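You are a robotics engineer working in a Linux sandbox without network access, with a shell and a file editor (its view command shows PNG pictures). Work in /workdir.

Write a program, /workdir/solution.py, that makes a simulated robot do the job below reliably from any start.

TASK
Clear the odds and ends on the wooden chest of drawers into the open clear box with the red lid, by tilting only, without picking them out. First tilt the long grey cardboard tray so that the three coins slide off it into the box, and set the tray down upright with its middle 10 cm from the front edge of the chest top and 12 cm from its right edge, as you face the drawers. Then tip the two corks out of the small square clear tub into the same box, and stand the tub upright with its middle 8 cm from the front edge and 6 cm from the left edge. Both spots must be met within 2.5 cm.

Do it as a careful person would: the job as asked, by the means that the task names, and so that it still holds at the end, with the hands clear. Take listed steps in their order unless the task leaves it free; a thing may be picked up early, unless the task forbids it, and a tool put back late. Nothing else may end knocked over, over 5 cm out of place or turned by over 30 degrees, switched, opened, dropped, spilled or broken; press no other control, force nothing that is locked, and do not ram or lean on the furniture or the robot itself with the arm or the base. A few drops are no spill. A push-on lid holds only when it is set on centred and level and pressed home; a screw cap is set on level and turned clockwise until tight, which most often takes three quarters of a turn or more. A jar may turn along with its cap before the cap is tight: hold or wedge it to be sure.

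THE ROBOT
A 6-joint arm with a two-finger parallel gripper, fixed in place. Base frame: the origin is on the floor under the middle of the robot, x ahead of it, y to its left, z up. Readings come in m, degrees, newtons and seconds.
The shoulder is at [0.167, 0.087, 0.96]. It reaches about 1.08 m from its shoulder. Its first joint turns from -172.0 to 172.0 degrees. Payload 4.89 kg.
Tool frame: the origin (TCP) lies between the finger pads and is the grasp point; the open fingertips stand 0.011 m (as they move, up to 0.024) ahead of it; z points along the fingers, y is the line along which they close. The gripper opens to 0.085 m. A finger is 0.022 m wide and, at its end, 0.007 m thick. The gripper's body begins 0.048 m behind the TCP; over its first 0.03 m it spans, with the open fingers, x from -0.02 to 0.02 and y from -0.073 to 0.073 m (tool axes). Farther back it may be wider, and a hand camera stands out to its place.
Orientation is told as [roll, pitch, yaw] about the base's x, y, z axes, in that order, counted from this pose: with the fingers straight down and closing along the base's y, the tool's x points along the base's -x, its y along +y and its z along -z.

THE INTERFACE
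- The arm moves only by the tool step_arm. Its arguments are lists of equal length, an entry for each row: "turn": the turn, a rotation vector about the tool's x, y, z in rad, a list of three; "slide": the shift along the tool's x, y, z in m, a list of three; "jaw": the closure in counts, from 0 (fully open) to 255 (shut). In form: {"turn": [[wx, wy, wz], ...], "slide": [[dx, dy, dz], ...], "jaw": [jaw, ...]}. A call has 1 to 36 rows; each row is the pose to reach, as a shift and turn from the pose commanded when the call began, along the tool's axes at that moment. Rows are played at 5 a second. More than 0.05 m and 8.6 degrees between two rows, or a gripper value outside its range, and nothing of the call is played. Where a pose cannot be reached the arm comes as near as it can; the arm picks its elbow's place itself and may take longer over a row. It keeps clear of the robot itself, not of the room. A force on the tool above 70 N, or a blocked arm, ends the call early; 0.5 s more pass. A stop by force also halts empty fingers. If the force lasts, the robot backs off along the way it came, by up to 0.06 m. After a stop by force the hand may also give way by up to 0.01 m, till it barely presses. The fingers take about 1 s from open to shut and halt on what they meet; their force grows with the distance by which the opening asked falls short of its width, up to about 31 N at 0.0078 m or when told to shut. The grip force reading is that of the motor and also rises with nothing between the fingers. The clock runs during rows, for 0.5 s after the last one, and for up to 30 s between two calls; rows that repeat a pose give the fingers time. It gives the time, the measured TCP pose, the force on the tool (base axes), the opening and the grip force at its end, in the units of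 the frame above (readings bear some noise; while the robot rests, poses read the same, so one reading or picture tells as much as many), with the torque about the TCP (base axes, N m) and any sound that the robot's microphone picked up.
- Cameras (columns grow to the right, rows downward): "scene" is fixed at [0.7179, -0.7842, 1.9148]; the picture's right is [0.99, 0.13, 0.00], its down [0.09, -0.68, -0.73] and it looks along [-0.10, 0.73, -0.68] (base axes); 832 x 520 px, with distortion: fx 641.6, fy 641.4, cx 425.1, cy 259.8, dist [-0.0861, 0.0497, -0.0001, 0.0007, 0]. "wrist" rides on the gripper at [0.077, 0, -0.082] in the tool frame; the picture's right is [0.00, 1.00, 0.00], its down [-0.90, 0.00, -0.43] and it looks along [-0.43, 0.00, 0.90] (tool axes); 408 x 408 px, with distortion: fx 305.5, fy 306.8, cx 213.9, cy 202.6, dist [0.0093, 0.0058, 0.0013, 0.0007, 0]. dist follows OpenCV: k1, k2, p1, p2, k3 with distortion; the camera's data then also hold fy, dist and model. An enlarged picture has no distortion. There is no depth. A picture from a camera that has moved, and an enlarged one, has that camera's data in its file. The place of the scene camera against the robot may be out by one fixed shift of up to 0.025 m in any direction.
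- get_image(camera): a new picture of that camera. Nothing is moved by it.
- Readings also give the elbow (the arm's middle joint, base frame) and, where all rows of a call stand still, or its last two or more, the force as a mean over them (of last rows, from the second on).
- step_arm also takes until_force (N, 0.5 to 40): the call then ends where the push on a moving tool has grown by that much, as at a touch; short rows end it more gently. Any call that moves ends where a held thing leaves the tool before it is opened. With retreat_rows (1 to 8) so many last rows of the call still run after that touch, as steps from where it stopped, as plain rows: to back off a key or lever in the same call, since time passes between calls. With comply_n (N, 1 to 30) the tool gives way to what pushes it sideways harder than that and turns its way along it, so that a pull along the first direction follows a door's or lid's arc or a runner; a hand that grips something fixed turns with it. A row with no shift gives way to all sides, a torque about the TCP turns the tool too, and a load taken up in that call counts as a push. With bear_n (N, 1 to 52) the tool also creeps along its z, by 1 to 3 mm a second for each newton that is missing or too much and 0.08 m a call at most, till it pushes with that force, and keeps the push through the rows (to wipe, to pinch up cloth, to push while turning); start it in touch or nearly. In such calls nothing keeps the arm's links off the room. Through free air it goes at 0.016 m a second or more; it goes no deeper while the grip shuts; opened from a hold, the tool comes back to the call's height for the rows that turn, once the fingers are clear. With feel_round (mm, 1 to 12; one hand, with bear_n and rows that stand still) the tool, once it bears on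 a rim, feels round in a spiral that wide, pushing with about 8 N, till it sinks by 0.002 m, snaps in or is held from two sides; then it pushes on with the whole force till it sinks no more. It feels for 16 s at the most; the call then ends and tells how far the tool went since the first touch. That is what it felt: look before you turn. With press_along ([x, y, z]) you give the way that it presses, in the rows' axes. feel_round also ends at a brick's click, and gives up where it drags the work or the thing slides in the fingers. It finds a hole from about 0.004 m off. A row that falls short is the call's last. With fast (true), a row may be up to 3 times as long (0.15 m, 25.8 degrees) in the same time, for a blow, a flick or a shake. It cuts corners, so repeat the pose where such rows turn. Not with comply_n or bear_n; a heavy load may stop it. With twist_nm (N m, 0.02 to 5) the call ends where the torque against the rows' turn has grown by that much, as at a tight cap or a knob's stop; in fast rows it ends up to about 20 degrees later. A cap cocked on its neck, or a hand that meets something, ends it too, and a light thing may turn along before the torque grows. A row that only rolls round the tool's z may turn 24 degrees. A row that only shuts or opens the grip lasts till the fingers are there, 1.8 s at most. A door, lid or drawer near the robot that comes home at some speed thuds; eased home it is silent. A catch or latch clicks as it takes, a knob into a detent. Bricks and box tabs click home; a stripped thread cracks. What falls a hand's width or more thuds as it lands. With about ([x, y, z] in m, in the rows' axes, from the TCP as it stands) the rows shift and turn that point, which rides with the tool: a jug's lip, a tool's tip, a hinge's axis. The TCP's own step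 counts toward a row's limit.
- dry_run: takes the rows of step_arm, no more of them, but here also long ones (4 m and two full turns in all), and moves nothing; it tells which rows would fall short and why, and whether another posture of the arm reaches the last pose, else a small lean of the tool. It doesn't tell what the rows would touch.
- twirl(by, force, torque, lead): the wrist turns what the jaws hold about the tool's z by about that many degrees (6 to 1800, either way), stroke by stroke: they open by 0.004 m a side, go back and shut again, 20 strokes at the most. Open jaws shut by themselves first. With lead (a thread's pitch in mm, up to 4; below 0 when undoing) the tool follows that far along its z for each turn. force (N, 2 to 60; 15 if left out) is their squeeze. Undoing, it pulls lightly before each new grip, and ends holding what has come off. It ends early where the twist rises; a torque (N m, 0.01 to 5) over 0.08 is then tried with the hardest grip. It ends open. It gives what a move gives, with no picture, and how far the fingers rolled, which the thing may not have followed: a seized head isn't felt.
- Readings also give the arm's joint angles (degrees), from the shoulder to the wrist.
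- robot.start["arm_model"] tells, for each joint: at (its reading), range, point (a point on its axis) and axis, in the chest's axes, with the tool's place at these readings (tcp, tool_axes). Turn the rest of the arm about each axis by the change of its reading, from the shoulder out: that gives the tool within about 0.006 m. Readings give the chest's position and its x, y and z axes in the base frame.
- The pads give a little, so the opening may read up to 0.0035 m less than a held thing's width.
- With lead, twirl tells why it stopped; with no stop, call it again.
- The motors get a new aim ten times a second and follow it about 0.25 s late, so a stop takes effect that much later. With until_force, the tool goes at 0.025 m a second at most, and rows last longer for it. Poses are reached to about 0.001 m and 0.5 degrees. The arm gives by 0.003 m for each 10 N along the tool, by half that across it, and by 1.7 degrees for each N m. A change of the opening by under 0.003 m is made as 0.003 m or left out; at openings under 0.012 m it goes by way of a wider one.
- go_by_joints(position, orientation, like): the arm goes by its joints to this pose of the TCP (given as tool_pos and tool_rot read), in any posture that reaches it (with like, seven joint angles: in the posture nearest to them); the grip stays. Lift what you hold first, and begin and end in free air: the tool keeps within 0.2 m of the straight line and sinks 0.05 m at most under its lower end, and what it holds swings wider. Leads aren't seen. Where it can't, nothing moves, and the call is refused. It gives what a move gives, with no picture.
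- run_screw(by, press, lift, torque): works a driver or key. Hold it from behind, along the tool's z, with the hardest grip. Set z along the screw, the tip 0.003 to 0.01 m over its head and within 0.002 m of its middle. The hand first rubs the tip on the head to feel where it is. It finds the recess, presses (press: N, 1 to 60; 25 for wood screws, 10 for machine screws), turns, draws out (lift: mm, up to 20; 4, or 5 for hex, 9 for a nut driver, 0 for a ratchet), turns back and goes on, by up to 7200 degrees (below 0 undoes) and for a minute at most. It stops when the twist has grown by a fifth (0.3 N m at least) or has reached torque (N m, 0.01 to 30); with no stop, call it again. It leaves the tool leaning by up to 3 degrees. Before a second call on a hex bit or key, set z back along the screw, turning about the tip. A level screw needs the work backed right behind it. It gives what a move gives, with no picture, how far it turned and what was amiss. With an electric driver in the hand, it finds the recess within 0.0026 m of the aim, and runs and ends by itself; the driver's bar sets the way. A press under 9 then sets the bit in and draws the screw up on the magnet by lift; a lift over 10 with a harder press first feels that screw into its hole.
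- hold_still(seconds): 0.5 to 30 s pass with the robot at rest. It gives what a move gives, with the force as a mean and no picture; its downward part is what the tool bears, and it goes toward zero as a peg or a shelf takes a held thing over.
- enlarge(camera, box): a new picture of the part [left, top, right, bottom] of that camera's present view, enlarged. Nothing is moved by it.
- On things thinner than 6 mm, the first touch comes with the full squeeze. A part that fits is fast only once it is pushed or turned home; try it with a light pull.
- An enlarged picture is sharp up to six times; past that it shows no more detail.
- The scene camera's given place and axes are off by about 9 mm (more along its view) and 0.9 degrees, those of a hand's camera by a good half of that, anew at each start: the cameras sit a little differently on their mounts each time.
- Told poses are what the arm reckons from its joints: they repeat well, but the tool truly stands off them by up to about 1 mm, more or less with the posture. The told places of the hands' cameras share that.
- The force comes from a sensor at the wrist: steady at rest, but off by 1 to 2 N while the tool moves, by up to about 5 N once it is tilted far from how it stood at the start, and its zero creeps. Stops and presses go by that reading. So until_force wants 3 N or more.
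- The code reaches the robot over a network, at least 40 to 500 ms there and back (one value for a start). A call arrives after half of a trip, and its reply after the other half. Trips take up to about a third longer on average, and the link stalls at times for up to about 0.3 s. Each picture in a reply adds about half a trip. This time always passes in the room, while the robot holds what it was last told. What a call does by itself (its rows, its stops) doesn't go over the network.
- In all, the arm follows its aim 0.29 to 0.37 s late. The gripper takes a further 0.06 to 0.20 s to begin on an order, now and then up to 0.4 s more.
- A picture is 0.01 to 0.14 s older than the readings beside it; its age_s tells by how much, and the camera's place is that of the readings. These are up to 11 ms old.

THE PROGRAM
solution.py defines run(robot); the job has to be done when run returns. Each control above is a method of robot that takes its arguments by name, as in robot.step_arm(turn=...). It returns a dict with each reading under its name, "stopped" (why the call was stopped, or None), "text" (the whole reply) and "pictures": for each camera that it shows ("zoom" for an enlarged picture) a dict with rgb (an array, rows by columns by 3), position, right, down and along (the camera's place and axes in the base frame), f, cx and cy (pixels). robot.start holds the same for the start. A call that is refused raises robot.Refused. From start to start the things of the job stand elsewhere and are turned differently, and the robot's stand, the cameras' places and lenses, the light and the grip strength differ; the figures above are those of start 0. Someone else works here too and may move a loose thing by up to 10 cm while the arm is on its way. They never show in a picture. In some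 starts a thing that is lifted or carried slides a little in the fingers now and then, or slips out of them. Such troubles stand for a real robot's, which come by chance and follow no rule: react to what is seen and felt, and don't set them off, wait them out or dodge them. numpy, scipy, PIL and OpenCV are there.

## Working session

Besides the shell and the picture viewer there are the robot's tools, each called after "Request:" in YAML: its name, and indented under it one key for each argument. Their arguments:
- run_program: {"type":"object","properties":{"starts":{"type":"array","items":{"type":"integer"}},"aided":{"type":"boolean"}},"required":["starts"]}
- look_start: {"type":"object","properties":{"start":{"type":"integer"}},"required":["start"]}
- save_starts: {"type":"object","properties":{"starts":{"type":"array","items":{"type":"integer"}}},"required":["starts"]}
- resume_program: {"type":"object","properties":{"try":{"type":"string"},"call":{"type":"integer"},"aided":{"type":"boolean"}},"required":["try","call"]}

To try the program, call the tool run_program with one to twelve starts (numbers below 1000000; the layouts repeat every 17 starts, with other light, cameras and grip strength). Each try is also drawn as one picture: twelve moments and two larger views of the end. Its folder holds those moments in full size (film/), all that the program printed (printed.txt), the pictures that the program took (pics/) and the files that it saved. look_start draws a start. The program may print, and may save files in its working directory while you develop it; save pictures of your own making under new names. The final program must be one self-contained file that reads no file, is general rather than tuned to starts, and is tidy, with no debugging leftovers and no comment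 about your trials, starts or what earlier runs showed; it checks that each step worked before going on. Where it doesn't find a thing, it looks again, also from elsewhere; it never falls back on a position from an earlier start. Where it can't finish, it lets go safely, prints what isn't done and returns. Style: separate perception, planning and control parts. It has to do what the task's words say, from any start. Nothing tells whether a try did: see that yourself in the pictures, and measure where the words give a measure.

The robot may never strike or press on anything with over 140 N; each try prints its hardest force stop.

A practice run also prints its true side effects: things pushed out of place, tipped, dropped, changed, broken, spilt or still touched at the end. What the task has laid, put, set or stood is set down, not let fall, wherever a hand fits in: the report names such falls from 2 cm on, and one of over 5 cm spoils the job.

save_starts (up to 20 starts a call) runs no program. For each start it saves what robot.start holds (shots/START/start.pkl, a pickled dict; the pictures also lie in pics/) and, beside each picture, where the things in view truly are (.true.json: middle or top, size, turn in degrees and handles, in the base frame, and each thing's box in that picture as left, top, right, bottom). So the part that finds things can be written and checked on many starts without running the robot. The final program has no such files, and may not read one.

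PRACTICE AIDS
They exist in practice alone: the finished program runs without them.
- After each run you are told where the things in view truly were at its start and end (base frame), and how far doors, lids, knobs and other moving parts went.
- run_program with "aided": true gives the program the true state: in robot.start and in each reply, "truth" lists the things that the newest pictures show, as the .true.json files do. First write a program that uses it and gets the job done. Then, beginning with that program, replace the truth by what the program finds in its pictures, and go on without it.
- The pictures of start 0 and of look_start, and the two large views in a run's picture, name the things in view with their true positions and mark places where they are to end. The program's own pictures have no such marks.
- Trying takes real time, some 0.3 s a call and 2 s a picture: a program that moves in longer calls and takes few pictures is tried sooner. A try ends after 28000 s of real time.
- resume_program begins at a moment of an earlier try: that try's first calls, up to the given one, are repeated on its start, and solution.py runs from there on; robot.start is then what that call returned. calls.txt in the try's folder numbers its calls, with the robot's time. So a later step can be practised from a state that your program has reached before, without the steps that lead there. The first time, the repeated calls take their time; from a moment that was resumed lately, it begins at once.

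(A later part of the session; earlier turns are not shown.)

View /tmp/a.png

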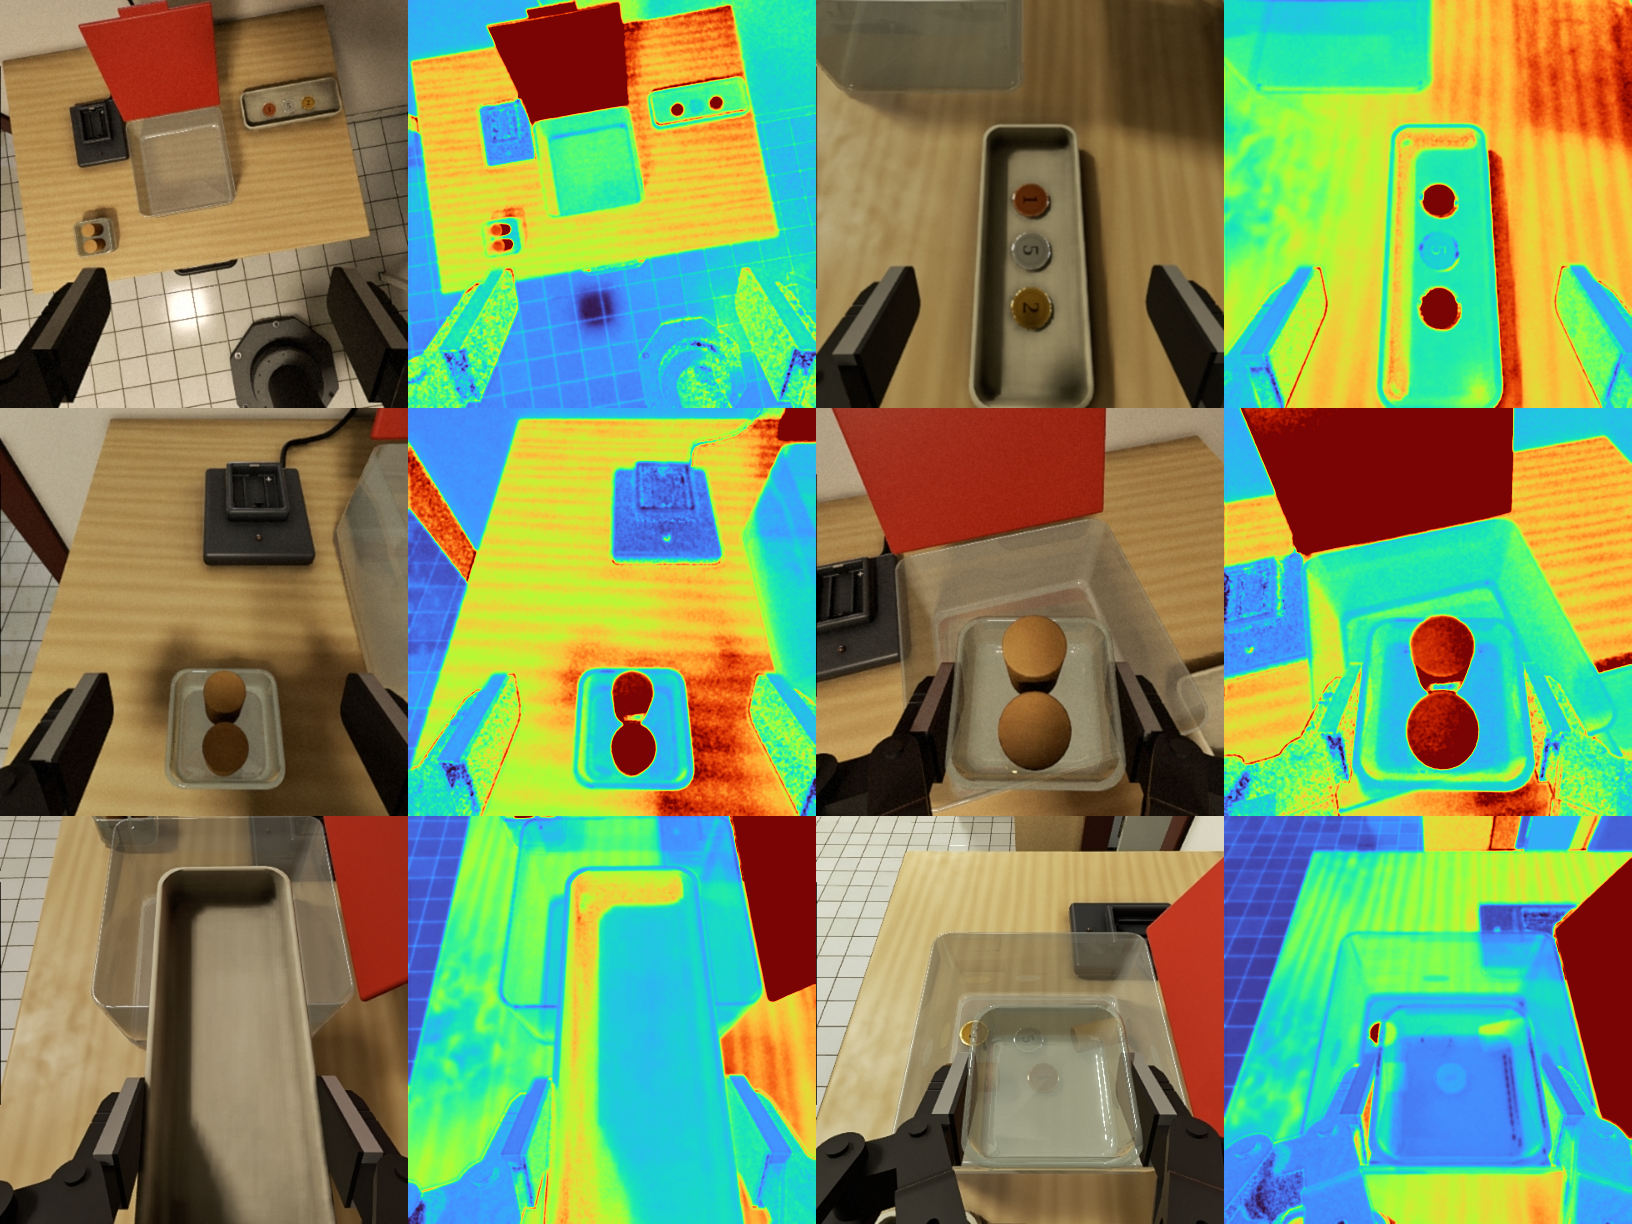

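```bash
cd /workdir/dev && ls -la . ../runs | head -80 && cat p0_base.py
```

```text
.:
total 96
drwxr-xr-x 2 agent agent  4096 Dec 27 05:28 .
drwxr-xr-x 7 agent agent  4096 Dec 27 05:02 ..
-rw-r--r-- 1 agent agent  5937 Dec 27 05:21 aided.py
-rw-r--r-- 1 agent agent  1390 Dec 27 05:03 common.py
-rw-r--r-- 1 agent agent  1240 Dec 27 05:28 lib.py
-rw-r--r-- 1 agent agent   692 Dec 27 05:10 mont.py
-rw-r--r-- 1 agent agent  3589 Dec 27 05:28 p0_base.py
-rw-r--r-- 1 agent agent 20681 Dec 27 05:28 p1_see.py
-rw-r--r-- 1 agent agent 15540 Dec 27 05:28 p2_plan.py
-rw-r--r-- 1 agent agent   670 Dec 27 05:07 t2.py
-rw-r--r-- 1 agent agent  1241 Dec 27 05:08 t_plan.py
-rw-r--r-- 1 agent agent  1448 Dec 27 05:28 t_survey.py
-rw-r--r-- 1 agent agent   794 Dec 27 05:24 troubles.py
-rw-r--r-- 1 agent agent  4033 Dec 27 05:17 x.py

../runs:
total 96
drwxr-xr-x 24 agent agent 4096 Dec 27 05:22 .
drwxr-xr-x  7 agent agent 4096 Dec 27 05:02 ..
drwxr-xr-x  4 agent agent 4096 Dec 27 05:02 002_start0
drwxr-xr-x  4 agent agent 4096 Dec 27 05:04 003_start4
drwxr-xr-x  4 agent agent 4096 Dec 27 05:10 004_start0
drwxr-xr-x  4 agent agent 4096 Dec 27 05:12 005_start1
drwxr-xr-x  4 agent agent 4096 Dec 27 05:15 006_start0
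drwxr-xr-x  4 agent agent 4096 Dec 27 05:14 006_start1
drwxr-xr-x  4 agent agent 4096 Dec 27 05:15 006_start2
drwxr-xr-x  4 agent agent 4096 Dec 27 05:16 007_start0
drwxr-xr-x  4 agent agent 4096 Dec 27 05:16 007_start1
drwxr-xr-x  4 agent agent 4096 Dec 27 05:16 007_start2
drwxr-xr-x  4 agent agent 4096 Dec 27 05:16 007_start3
drwxr-xr-x  4 agent agent 4096 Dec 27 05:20 008_start3
drwxr-xr-x  4 agent agent 4096 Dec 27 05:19 008_start4
drwxr-xr-x  4 agent agent 4096 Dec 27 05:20 008_start5
drwxr-xr-x  4 agent agent 4096 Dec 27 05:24 009_start10
drwxr-xr-x  4 agent agent 4096 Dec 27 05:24 009_start3
drwxr-xr-x  4 agent agent 4096 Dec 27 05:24 009_start4
drwxr-xr-x  4 agent agent 4096 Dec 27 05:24 009_start5
drwxr-xr-x  4 agent agent 4096 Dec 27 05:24 009_start6
drwxr-xr-x  4 agent agent 4096 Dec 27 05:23 009_start7
drwxr-xr-x  4 agent agent 4096 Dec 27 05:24 009_start8
drwxr-xr-x  4 agent agent 4096 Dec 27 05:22 009_start9
"""Empties a tray of coins and a tub of corks into an open box by tilting them,
and stands each on its spot on the chest of drawers.

Poses are 4x4 matrices in the robot's base frame; lengths are in metres and angles in radians.
"""
from copy import copy
from dataclasses import dataclass, field
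from itertools import product

import cv2
import numpy as np
from scipy import ndimage
from scipy.spatial.transform import Rotation

DEG = np.pi / 180


@dataclass(frozen=True)
class Kind:
    """A container to be emptied. Its frame: origin under its middle, x along its length, z up."""
    name: str
    load: str
    count: int
    length: float
    width: float
    height: float
    filled_height: float
    sides: int
    opaque: bool
    grip_back: float
    leans: tuple
    from_front: float
    from_side: float
    side: str


TRAY = Kind("tray", "coins", 3, length=0.17, width=0.065, height=0.022, filled_height=0.022,
            sides=2, opaque=True, grip_back=0.035, leans=(45, 35, 55, 25),
            from_front=0.10, from_side=0.12, side="right")
TUB = Kind("tub", "corks", 2, length=0.06, width=0.06, height=0.03, filled_height=0.044,
           sides=4, opaque=False, grip_back=0.008, leans=(55, 45, 35, 25),
           from_front=0.08, from_side=0.06, side="left")

# The box's frame: origin under its middle, x towards the hinge of the lid, z up.
BOX_SIDE, BOX_HEIGHT = 0.15, 0.08
LID_NEAR, LID_LENGTH, LID_WIDTH, LID_OPEN = 0.0, 0.15, 0.15, 115 * DEG

FINGER_HALF_WIDTH = 0.011
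TIP_OPEN, TIP_GRIPPING = 0.011, 0.019


class Failed(Exception):
    """A step that cannot be done."""


def frame(position=(0, 0, 0), yaw=0.0, pitch=0.0, roll=0.0):
    """The pose that rolls about x, pitches about y, yaws about z and then shifts; takes arrays too."""
    angles = np.stack(np.broadcast_arrays(roll, pitch, yaw), -1).astype(float)
    position = np.asarray(position, float)
    poses = np.zeros(np.broadcast_shapes(angles.shape[:-1], position.shape[:-1]) + (4, 4))
    turns = Rotation.from_euler("xyz", angles.reshape(-1, 3)).as_matrix()
    poses[..., :3, :3] = turns.reshape(angles.shape[:-1] + (3, 3))
    poses[..., :3, 3] = position
    poses[..., 3, 3] = 1
    return poses


def inverse(pose):
    return np.linalg.inv(pose)


def carry(pose, points):
    """The points (n, 3) of a pose's frame in the frame that the pose is told in."""
    return np.asarray(points, float) @ np.swapaxes(pose[..., :3, :3], -1, -2) + pose[..., None, :3, 3]


def heading(pose):
    return np.arctan2(pose[1, 0], pose[0, 0])


def wrap(angle, period=2 * np.pi):
    return (angle + period / 2) % period - period / 2


def shifted(pose, shift):
    moved = np.array(pose)
    moved[..., :3, 3] += shift
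    return moved


def raised(pose, height):
    return shifted(pose, (0, 0, height))


def lid_frame(box, opening=LID_OPEN):
    """The lid's frame: origin mid-hinge, x along the lid towards its free edge."""
    return box @ frame((BOX_SIDE / 2, 0, BOX_HEIGHT), pitch=opening - np.pi)


@dataclass
class World:
    """What is known of the room. The chest's frame: origin at the front right corner of its top,
    x towards the wall, y to the left."""
    chest: np.ndarray
    width: float
    depth: float
    box: np.ndarray = None
    things: dict = field(default_factory=dict)
    clutter: list = field(default_factory=list)

    @property
    def top(self):
        return self.chest[2, 3]

    def spot(self, kind):
        across = kind.from_side if kind.side == "right" else self.width - kind.from_side
        return carry(self.chest, [(kind.from_front, across, 0)])[0]
```

```bash
cd /workdir/dev && cat p1_see.py
```

```text
# ======================================================================================
# Perception: outlines of known shapes are matched to colour edges in the pictures
# ======================================================================================

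CONTRAST = {"yellow": 0.2, "red": 0.5, "light": 0.5, "dark": 0.3}


class View:
    """A picture without distortion, its colour channels, and the pose of its camera."""

    def __init__(self, picture, correction=np.eye(4)):
        self.focus = np.array([picture["f"], picture.get("fy", picture["f"])])
        self.centre = np.array([picture["cx"], picture["cy"]])
        self.camera = frame(picture["position"])
        axes = np.stack([picture["right"], picture["down"], picture["along"]], 1)
        self.camera[:3, :3] = Rotation.from_matrix(axes).as_matrix()
        self.camera = self.camera @ correction
        rgb = np.asarray(picture["rgb"], np.float32)
        self.seen = np.pad(np.ones(np.subtract(rgb.shape[:2], 6), np.uint8), 3)
        if "dist" in picture:
            lens = np.array([[self.focus[0], 0, self.centre[0]], [0, self.focus[1], self.centre[1]], [0, 0, 1]])
            rgb, self.seen = (cv2.undistort(image, lens, np.asarray(picture["dist"], float))
                              for image in (rgb, self.seen))
        red, green, blue = np.moveaxis(cv2.GaussianBlur(rgb, (0, 0), 0.7) + 8, 2, 0)
        light = np.log((red + green + blue) / 3)
        self.channels = {"yellow": np.log((red + green) / (2 * blue)), "red": np.log(red / green),
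                         "light": light, "dark": -light}

    def moved(self, offset):
        """The same picture with its camera offset in its own frame."""
        other = copy(self)
        other.camera = self.camera @ offset
        return other

    def without(self, *solids):
        """The same picture with what lies behind these convex sets of points counted as unseen."""
        other = copy(self)
        other.seen = self.seen.copy()
        for points in solids:
            pixels = np.clip(self.project(points), -5000, 5000).astype(np.int32)
            cv2.fillConvexPoly(other.seen, cv2.convexHull(pixels), 0)
        return other

    def project(self, points):
        local = (points - self.camera[:3, 3]) @ self.camera[:3, :3]
        return local[..., :2] / np.maximum(local[..., 2:], 1e-3) * self.focus + self.centre

    def ray(self, pixel):
        return self.camera[:3, :3] @ np.append((pixel - self.centre) / self.focus, 1)

    def lowest(self, channel, radius):
        """A channel with each pixel replaced by the lowest value around it."""
        if (channel, radius) not in self.channels:
            disc = cv2.getStructuringElement(cv2.MORPH_ELLIPSE, (2 * radius + 1,) * 2)
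            self.channels[channel, radius] = cv2.erode(self.channels[channel], disc)
        return self.channels[channel, radius]

    def flat(self, pose, low, high, step):
        """Pixels of a grid on the pose's x-y plane; rows run along x."""
        grid = np.mgrid[low[0]:high[0]:step, low[1]:high[1]:step]
        points = np.stack([grid[0], grid[1], 0 * grid[0]], -1)
        return self.project(points @ pose[:3, :3].T + pose[:3, 3])


def read(image, pixels, order=0):
    """An image's values at pixels (..., 2); zero outside it."""
    return ndimage.map_coordinates(image, [pixels[..., 1], pixels[..., 0]], order=order)


@dataclass
class Edges:
    """Points on a model's edges. The channel rises across them in the direction `across`.
    A point with `facing` 1 or -1 is an outline only where `across` points to or from the camera."""
    channel: str
    points: np.ndarray
    along: np.ndarray
    across: np.ndarray
    facing: np.ndarray

    @staticmethod
    def lines(channel, *lines):
        """From lines given as (start, end, across, number of points)."""
        rows = [(start + share * np.subtract(end, start), np.subtract(end, start), across)
                for start, end, across, count in lines for share in (np.arange(count) + 0.5) / count]
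        points, along, across = np.array(rows, float).transpose(1, 0, 2)
        return Edges(channel, points, along, across, np.zeros(len(points)))

    @staticmethod
    def ring(channel, length, width, corner, z, spacing, inward=False):
        """From the straight sides of a rectangle with round corners."""
        lines = []
        for x, y in ((1, 0), (0, 1), (-1, 0), (0, -1)):
            middle = np.array([x * length / 2, y * width / 2, z])
            half = np.array([-y * (length / 2 - corner), x * (width / 2 - corner), 0])
            lines.append((middle - half, middle + half, (-x, -y, 0) if inward else (x, y, 0),
                          max(5, int(2 * np.linalg.norm(half) / spacing))))
        return Edges.lines(channel, *lines)

    @staticmethod
    def silhouette(channel, length, width, corner, height, spacing):
        """The outline of an upright block as it is seen from above."""
        foot, rim = (Edges.ring(channel, length, width, corner, z, spacing) for z in (0, height))
        return Edges(channel, np.vstack([foot.points, rim.points]), np.tile(foot.along, (2, 1)),
                     np.tile(foot.across, (2, 1)), np.repeat([1, -1], len(foot.points)))

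    def place(self, view, poses):
        """For the model at these poses: the points' pixels, their normals, and which are on the outline."""
        turn = np.swapaxes(poses[..., :3, :3], -1, -2)
        points, across = carry(poses, self.points), self.across @ turn
        pixels = view.project(points)
        along = view.project(points + 1e-3 * self.along @ turn) - pixels
        normals = along[..., ::-1] * (1, -1) / (np.linalg.norm(along, axis=-1, keepdims=True) + 1e-12)
        normals *= np.sign(np.sum((view.project(points + 1e-3 * across) - pixels) * normals, -1, keepdims=True))
        return pixels, normals, self.facing * np.sum(across * (view.camera[:3, 3] - points), -1) >= 0


def agreement(view, poses, model, tolerance):
    """For each pose, the share of the model's outline that has its edge within the tolerance."""
    distance = np.linalg.norm(poses[:, :3, 3].mean(0) - view.camera[:3, 3])
    radius = max(1, round(tolerance * view.focus[0] / max(distance, 0.1)))
    found = count = 0
    for edges in model:
        pixels, normals, shown = edges.place(view, poses)
        beside = pixels + (2 * radius + 1.5) * normals
        image = view.lowest(edges.channel, radius)
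        rise = np.clip((read(image, beside) - read(image, pixels)) / CONTRAST[edges.channel], -0.5, 1)
        found += np.sum(rise * shown * read(view.seen, pixels) * read(view.seen, beside), -1)
        count += shown.sum(-1)
    return found / count


def search(views, model, pose_for, low, high, steps, tolerance):
    """The parameters between low and high whose pose agrees best with the views: a grid,
    then finer grids round its best points."""
    steps = np.array(steps, float)
    grid = np.array(list(product(*(np.arange(a, b + step / 2, step) for a, b, step in zip(low, high, steps)))))
    around = np.array(list(product((-1, 0, 1), repeat=len(steps))))
    for _ in range(3):
        scores = np.concatenate([sum(agreement(view, pose_for(part), model, tolerance) for view in views)
                                 for part in np.array_split(grid, len(grid) // 4000 + 1)])
        best = grid[np.argsort(-scores)[:40]]
        steps, tolerance = steps / 2, tolerance / 2
        grid = np.unique((best[:, None] + around * steps).reshape(-1, len(steps)).round(6), axis=0)
    return best[0]


def nearest_edges(view, pose, edges, reach):
    """For each outline point: its pixel, its normal, the offset along that to the picture's edge,
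    and that edge's strength (0 to 1; NaN where the point isn't seen)."""
    pixels, normals, shown = edges.place(view, pose)
    offsets = np.arange(-reach - 1, reach + 1.1, 0.5)
    line = pixels[:, None] + offsets[:, None] * normals[:, None]
    profile = read(view.channels[edges.channel], line, 1)
    slope, offsets = (profile[:, 2:] - profile[:, :-2]), offsets[1:-1]
    peak = np.argmax((slope * np.exp(-(offsets / reach) ** 2))[:, 1:-1], 1) + 1
    before, top, after = (slope[np.arange(len(peak)), peak + step] for step in (-1, 0, 1))
    offset = offsets[peak] + np.clip(0.25 * (after - before) / np.maximum(2 * top - before - after, 1e-6), -1, 1)
    strength = np.clip(top / (0.3 * CONTRAST[edges.channel]), 0, 1)
    return pixels, normals, offset, np.where(shown & read(view.seen, line).all(1), strength, np.nan)


def snap(scene_for, start, spread, reaches=(5, 4, 3, 2, 2)):
    """Refines parameters so that the outlines lie on the pictures' edges. scene_for(parameters) lists
    (view, pose, model); spread tells how far each parameter may be off."""
    start, spread = np.array(start, float), np.array(spread, float)

    def parts(values):
        return [(view, pose, edges) for view, pose, model in scene_for(values) for edges in model]

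    def pixels_for(values):
        return np.vstack([view.project(carry(pose, edges.points)) for view, pose, edges in parts(values)])

    change = np.zeros(len(start))
    for reach in reaches:
        values = start + change * spread
        pixels, normals, offsets, strengths = map(
            np.concatenate, zip(*(nearest_edges(*part, reach) for part in parts(values))))
        slopes = np.stack([np.sum((pixels_for(values + 0.01 * row) - pixels) * normals, 1) / 0.01
                           for row in np.diag(spread)], 1)
        step = np.zeros(len(start))
        for _ in range(5):
            weights = np.nan_to_num(strengths) ** 2 / (1 + ((offsets - slopes @ step) / (0.3 * reach)) ** 2) ** 2
            step = np.linalg.solve(slopes.T * weights @ slopes + np.eye(len(start)),
                                   slopes.T * weights @ offsets - change)
        change += step
    return start + change * spread


def support(view, pose, model):
    """(share of the outline that is in sight, share of that which lies on an edge)."""
    offsets, strengths = (np.concatenate(column) for column in
                          list(zip(*(nearest_edges(view, pose, edges, 2.5) for edges in model)))[2:])
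    in_sight = np.isfinite(strengths)
    total = sum(edges.place(view, pose)[2].sum() for edges in model)
    return in_sight.sum() / total, np.sum((strengths > 0.45) & (abs(offsets) < 1.6)) / max(in_sight.sum(), 1)


def corners(low, high):
    return np.array(list(product(*zip(low, high))), float)


def offset_frame(values):
    return frame(values[:3], values[5], values[4], values[3])


def finger_model(opening):
    """The edges of the fully open finger pads in the tool frame."""
    lines = []
    for side in (-1, 1):
        y, x, tip = side * opening / 2, FINGER_HALF_WIDTH, TIP_OPEN
        lines += [((-x, y, tip - 0.002), (-x, y, tip - 0.018), (-1, 0, 0), 12),
                  ((-x + 0.002, y, tip), (x - 0.002, y, tip), (0, 0, 1), 12),
                  ((x, y + side * 0.001, tip), (x, y + side * 0.005, tip), (0, 0, 1), 5),
                  ((x, y, tip - 0.002), (x, y, tip - 0.03), (0, side, 0), 12)]
    return [Edges.lines("light", *lines)]


def finger_solids(tool, opening):
    """Blocks that hold all of the hand that its camera sees."""
    half = opening / 2
    tip = np.interp(opening, (0, 0.06, 0.085), (0.026, 0.022, 0.013))
    blocks = [corners((-0.012, half - 0.001, -0.03), (0.012, half + 0.015, tip)),
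              corners((-0.02, half - 0.006, -0.06), (0.02, 0.075, tip - 0.037))]
    return [carry(tool, block * (1, side, 1)) for block in blocks for side in (-1, 1)]


def container_model(kind):
    model = [Edges.silhouette("yellow", kind.length, kind.width, 0.011, kind.height, 0.012)]
    if kind.opaque:
        model.append(Edges.ring("dark", kind.length - 0.006, kind.width - 0.006, 0.009, kind.height, 0.012, inward=True))
    return model


def container_solid(kind, pose, margin=0.0):
    half = np.array([kind.length, kind.width]) / 2 + margin
    return carry(pose, corners((*-half, 0), (*half, kind.filled_height + margin)))


def lid_model():
    """The outline of the open lid's inner face in the box's frame, without its tab."""
    half, near, far = LID_WIDTH / 2, LID_NEAR, LID_LENGTH
    lines = [((near, -half + 0.01, 0), (near, half - 0.01, 0), (1, 0, 0), 12)]
    for side in (-1, 1):
        lines += [((near + 0.01, side * half, 0), (far - 0.01, side * half, 0), (0, -side, 0), 12),
                  ((far, side * 0.032, 0), (far, side * (half - 0.005), 0), (-1, 0, 0), 6)]
    edges, lid = Edges.lines("red", *lines), lid_frame(np.eye(4))
    return [Edges("red", carry(lid, edges.points), edges.along @ lid[:3, :3].T,
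                  edges.across @ lid[:3, :3].T, edges.facing)]


def box_model():
    return lid_model() + [Edges.silhouette("yellow", BOX_SIDE, BOX_SIDE, 0.015, BOX_HEIGHT, 0.015)]


def box_solids(box, margin=0.0):
    half = BOX_SIDE / 2 + margin
    return [carry(box, corners((-half, -half, 0), (half, half, BOX_HEIGHT))),
            carry(lid_frame(box), corners((0, -half, -0.004), (LID_LENGTH + 0.012 + margin, half, 0.004)))]


def chest_model(depth, width):
    edges = Edges.ring("yellow", 0.42, 0.6, 0.01, 0, 0.012, inward=True)
    edges.points = (edges.points / (0.42, 0.6, 1) + (0.5, 0.5, 0)) * (depth, width, 1)
    return [edges]


def calibrate_on_fingers(view, tool, opening):
    """The camera's offset from its told pose, as far as the open fingers in its picture tell it."""
    model = finger_model(opening)
    shift = search([view], model, lambda shifts: shifted(np.tile(tool, (len(shifts), 1, 1)), -shifts @ view.camera[:3, :3].T),
                   (-0.014, -0.014, -0.02), (0.014, 0.014, 0.02), (0.002, 0.002, 0.004), 0.0016)
    return snap(lambda values: [(view.moved(offset_frame(values)), tool, model)],
                (*shift, 0, 0, 0), (0.002, 0.002, 0.004) + (0.5 * DEG,) * 3)


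def find_lid(view):
    """The box's pose from its red lid alone, at any height, or None."""
    bright_red = (view.channels["red"] > 0.85) & (view.channels["light"] > np.median(view.channels["light"]) - 1.1)
    labels, count = ndimage.label(ndimage.binary_opening(bright_red & (view.seen > 0), iterations=2))
    areas = ndimage.sum(bright_red, labels, np.arange(1, count + 1))
    model, found = lid_model(), []
    middle = carry(lid_frame(np.eye(4)), [(LID_LENGTH / 2, 0, 0)])[0]
    for index in np.argsort(-areas)[:3]:
        if areas[index] < 300:
            break
        pixels = np.argwhere(labels == index + 1)[:, ::-1]
        size = max(cv2.minAreaRect(pixels.astype(np.float32))[1])
        distance = 1.1 * view.focus[0] * LID_LENGTH / size
        ray = view.ray(pixels.mean(0))

        def pose_for(values):
            places = view.camera[:3, 3] + values[..., 2:3] * ray + values[..., :2] @ view.camera[:3, :2].T
            return frame(places, values[..., 3]) @ frame(-middle)

        rough = search([view], model, pose_for, (-0.03, -0.03, 0.7 * distance, 0), (0.03, 0.03, 1.3 * distance, 350 * DEG),
                       (0.015, 0.015, 0.1 * distance, 10 * DEG), 0.012)
        box = pose_for(snap(lambda values: [(view, pose_for(values), model)], rough, (0.01, 0.01, 0.05, 0.1)))
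        in_sight, on_edge = support(view, box, model)
        if in_sight > 0.55 and on_edge > 0.6:
            found.append((in_sight * on_edge, box))
    return max(found, key=lambda option: option[0])[1] if found else None


def wood_level(view, box):
    """The yellowness of the chest top, from a ring round the box."""
    ring = Edges.ring("yellow", BOX_SIDE + 0.08, BOX_SIDE + 0.08, 0, 0, 0.005).points
    pixels = view.project(carry(box, ring))
    values = read(view.channels["yellow"], pixels)[read(view.without(*box_solids(box)).seen, pixels) > 0]
    return np.percentile(values, 60) if len(values) else None


def rough_chest(views, box, robot_base):
    """(x, y, heading, depth, width) of the wooden top that the box stands on, or None."""
    step, reach = 0.004, 0.7
    plane = frame(box[:3, 3])
    votes = 0
    for view in views:
        level = wood_level(view, box)
        if level is not None:
            pixels = view.flat(plane, (-reach, -reach), (reach, reach), step)
            wood = (read(view.channels["yellow"], pixels) > level - 0.2) & (read(view.channels["red"], pixels) < 0.55)
            votes = votes + np.where(wood, 1, -1) * read(view.without(*box_solids(box)).seen, pixels)
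    labels, count = ndimage.label(ndimage.binary_opening(np.asarray(votes) > 0, iterations=3))
    if count == 0:
        return None
    areas = np.bincount(labels.ravel())[1:]
    cells = np.argwhere(np.isin(labels, 1 + np.flatnonzero(areas > 0.25 * areas.max())))
    outline = cv2.boxPoints(cv2.minAreaRect(cells.astype(np.float32))) * step - reach + box[:2, 3]
    sides = np.roll(outline, -1, 0) - outline
    away = outline.mean(0) - robot_base[:2]
    back = max(sides, key=lambda side: side @ away / np.linalg.norm(side))
    yaw = np.arctan2(back[1], back[0])
    local = outline @ frame(yaw=yaw)[:2, :2]
    return (*(frame(yaw=yaw)[:2, :2] @ local.min(0)), yaw, *np.ptp(local, axis=0))


def measure_chest(views, tools, opening, box, offset, robot_base):
    """Fits the chest's top and the camera's offset to views from above, which are given with the
    camera as told. Returns (World, offset), or None if the top's edges aren't all found."""
    def unhidden(view, tool):
        hiding = finger_solids(tool, opening) + box_solids(box, 0.004)
        return view.moved(offset_frame(offset)).without(*hiding)

    clear = [unhidden(view, tool) for view, tool in zip(views, tools)]
    rough = rough_chest(clear, box, robot_base)
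    if rough is None:
        return None
    fingers, lid, undo = finger_model(opening), lid_model(), inverse(offset_frame(offset))

    def scene_for(values):
        moved, (top, x, y, yaw, depth, width), (box_x, box_y, box_yaw) = offset_frame(values), values[6:12], values[12:]
        scene = [(view.moved(undo @ moved), frame((x, y, top), yaw), chest_model(depth, width)) for view in clear]
        scene += [(view.moved(moved), tool, fingers) for view, tool in zip(views, tools)]
        return scene + [(views[-1].moved(moved), frame((box_x, box_y, top), box_yaw), lid)]

    values = snap(scene_for, (*offset, box[2, 3], *rough, box[0, 3], box[1, 3], heading(box)),
                  (0.003,) * 3 + (0.6 * DEG,) * 3 + (0.02, 0.02, 0.02, 0.05, 0.02, 0.02, 0.01, 0.01, 0.05),
                  (7, 5, 4, 3, 2, 2))
    strengths = np.array([nearest_edges(view, pose, model[0], 2)[3] for view, pose, model in scene_for(values)[:len(views)]])
    on_edge, across = (strengths > 0.45).any(0), chest_model(1, 1)[0].across
    if min(on_edge[across @ side > 0.5].mean() for side in ((1, 0, 0), (0, 1, 0), (0, -1, 0))) < 0.35:
        return None
    top, x, y, yaw, depth, width, box_x, box_y, box_yaw = values[6:]
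    return World(frame((x, y, top), yaw), width, depth, frame((box_x, box_y, top), box_yaw)), values[:6]


def standing(world, values):
    """Poses on the chest top for (x, y, heading) in the chest's frame."""
    values = np.asarray(values)
    return world.chest @ frame(values * (1, 1, 0), values[..., 2])


def on_chest(world, pose):
    local = inverse(world.chest) @ pose
    return np.array([local[0, 3], local[1, 3], heading(local)])


def locate(views, world, model, low, high, size, lift=1e-4):
    """The pose on the chest top, between low and high (x, y, heading), that fits a model best.
    `lift` is how far the top's height may be off."""
    rough = search(views, model, lambda values: standing(world, values), low, high, (0.012, 0.012, 0.03 / size), 0.009)

    def pose_for(values):
        return raised(standing(world, values[:3]), values[3])

    return pose_for(snap(lambda values: [(view, pose_for(values), model) for view in views],
                         (*rough, 0), (0.01, 0.01, 0.1, lift)))


def find_container(view, world, kind, near=None, lift=1e-4):
    """A container that stands on the chest, anywhere or close to the pose `near`; None if it isn't seen."""
    others = [container_solid(other, pose, 0.002) for other, pose in world.things.items() if other is not kind]
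    view = view.without(*box_solids(world.box, 0.002), *others)
    if near is None:
        low, high = (0.01, 0.01, 0), (world.depth, world.width, 2 * np.pi / kind.sides)
    else:
        low, high = (on_chest(world, near) + sign * np.array([0.024, 0.024, 0.2]) for sign in (-1, 1))
    model = container_model(kind)
    pose = locate([view], world, model, low, high, kind.length, lift)
    in_sight, on_edge = support(view, pose, model)
    return pose if in_sight > 0.45 and on_edge > 0.6 else None
```

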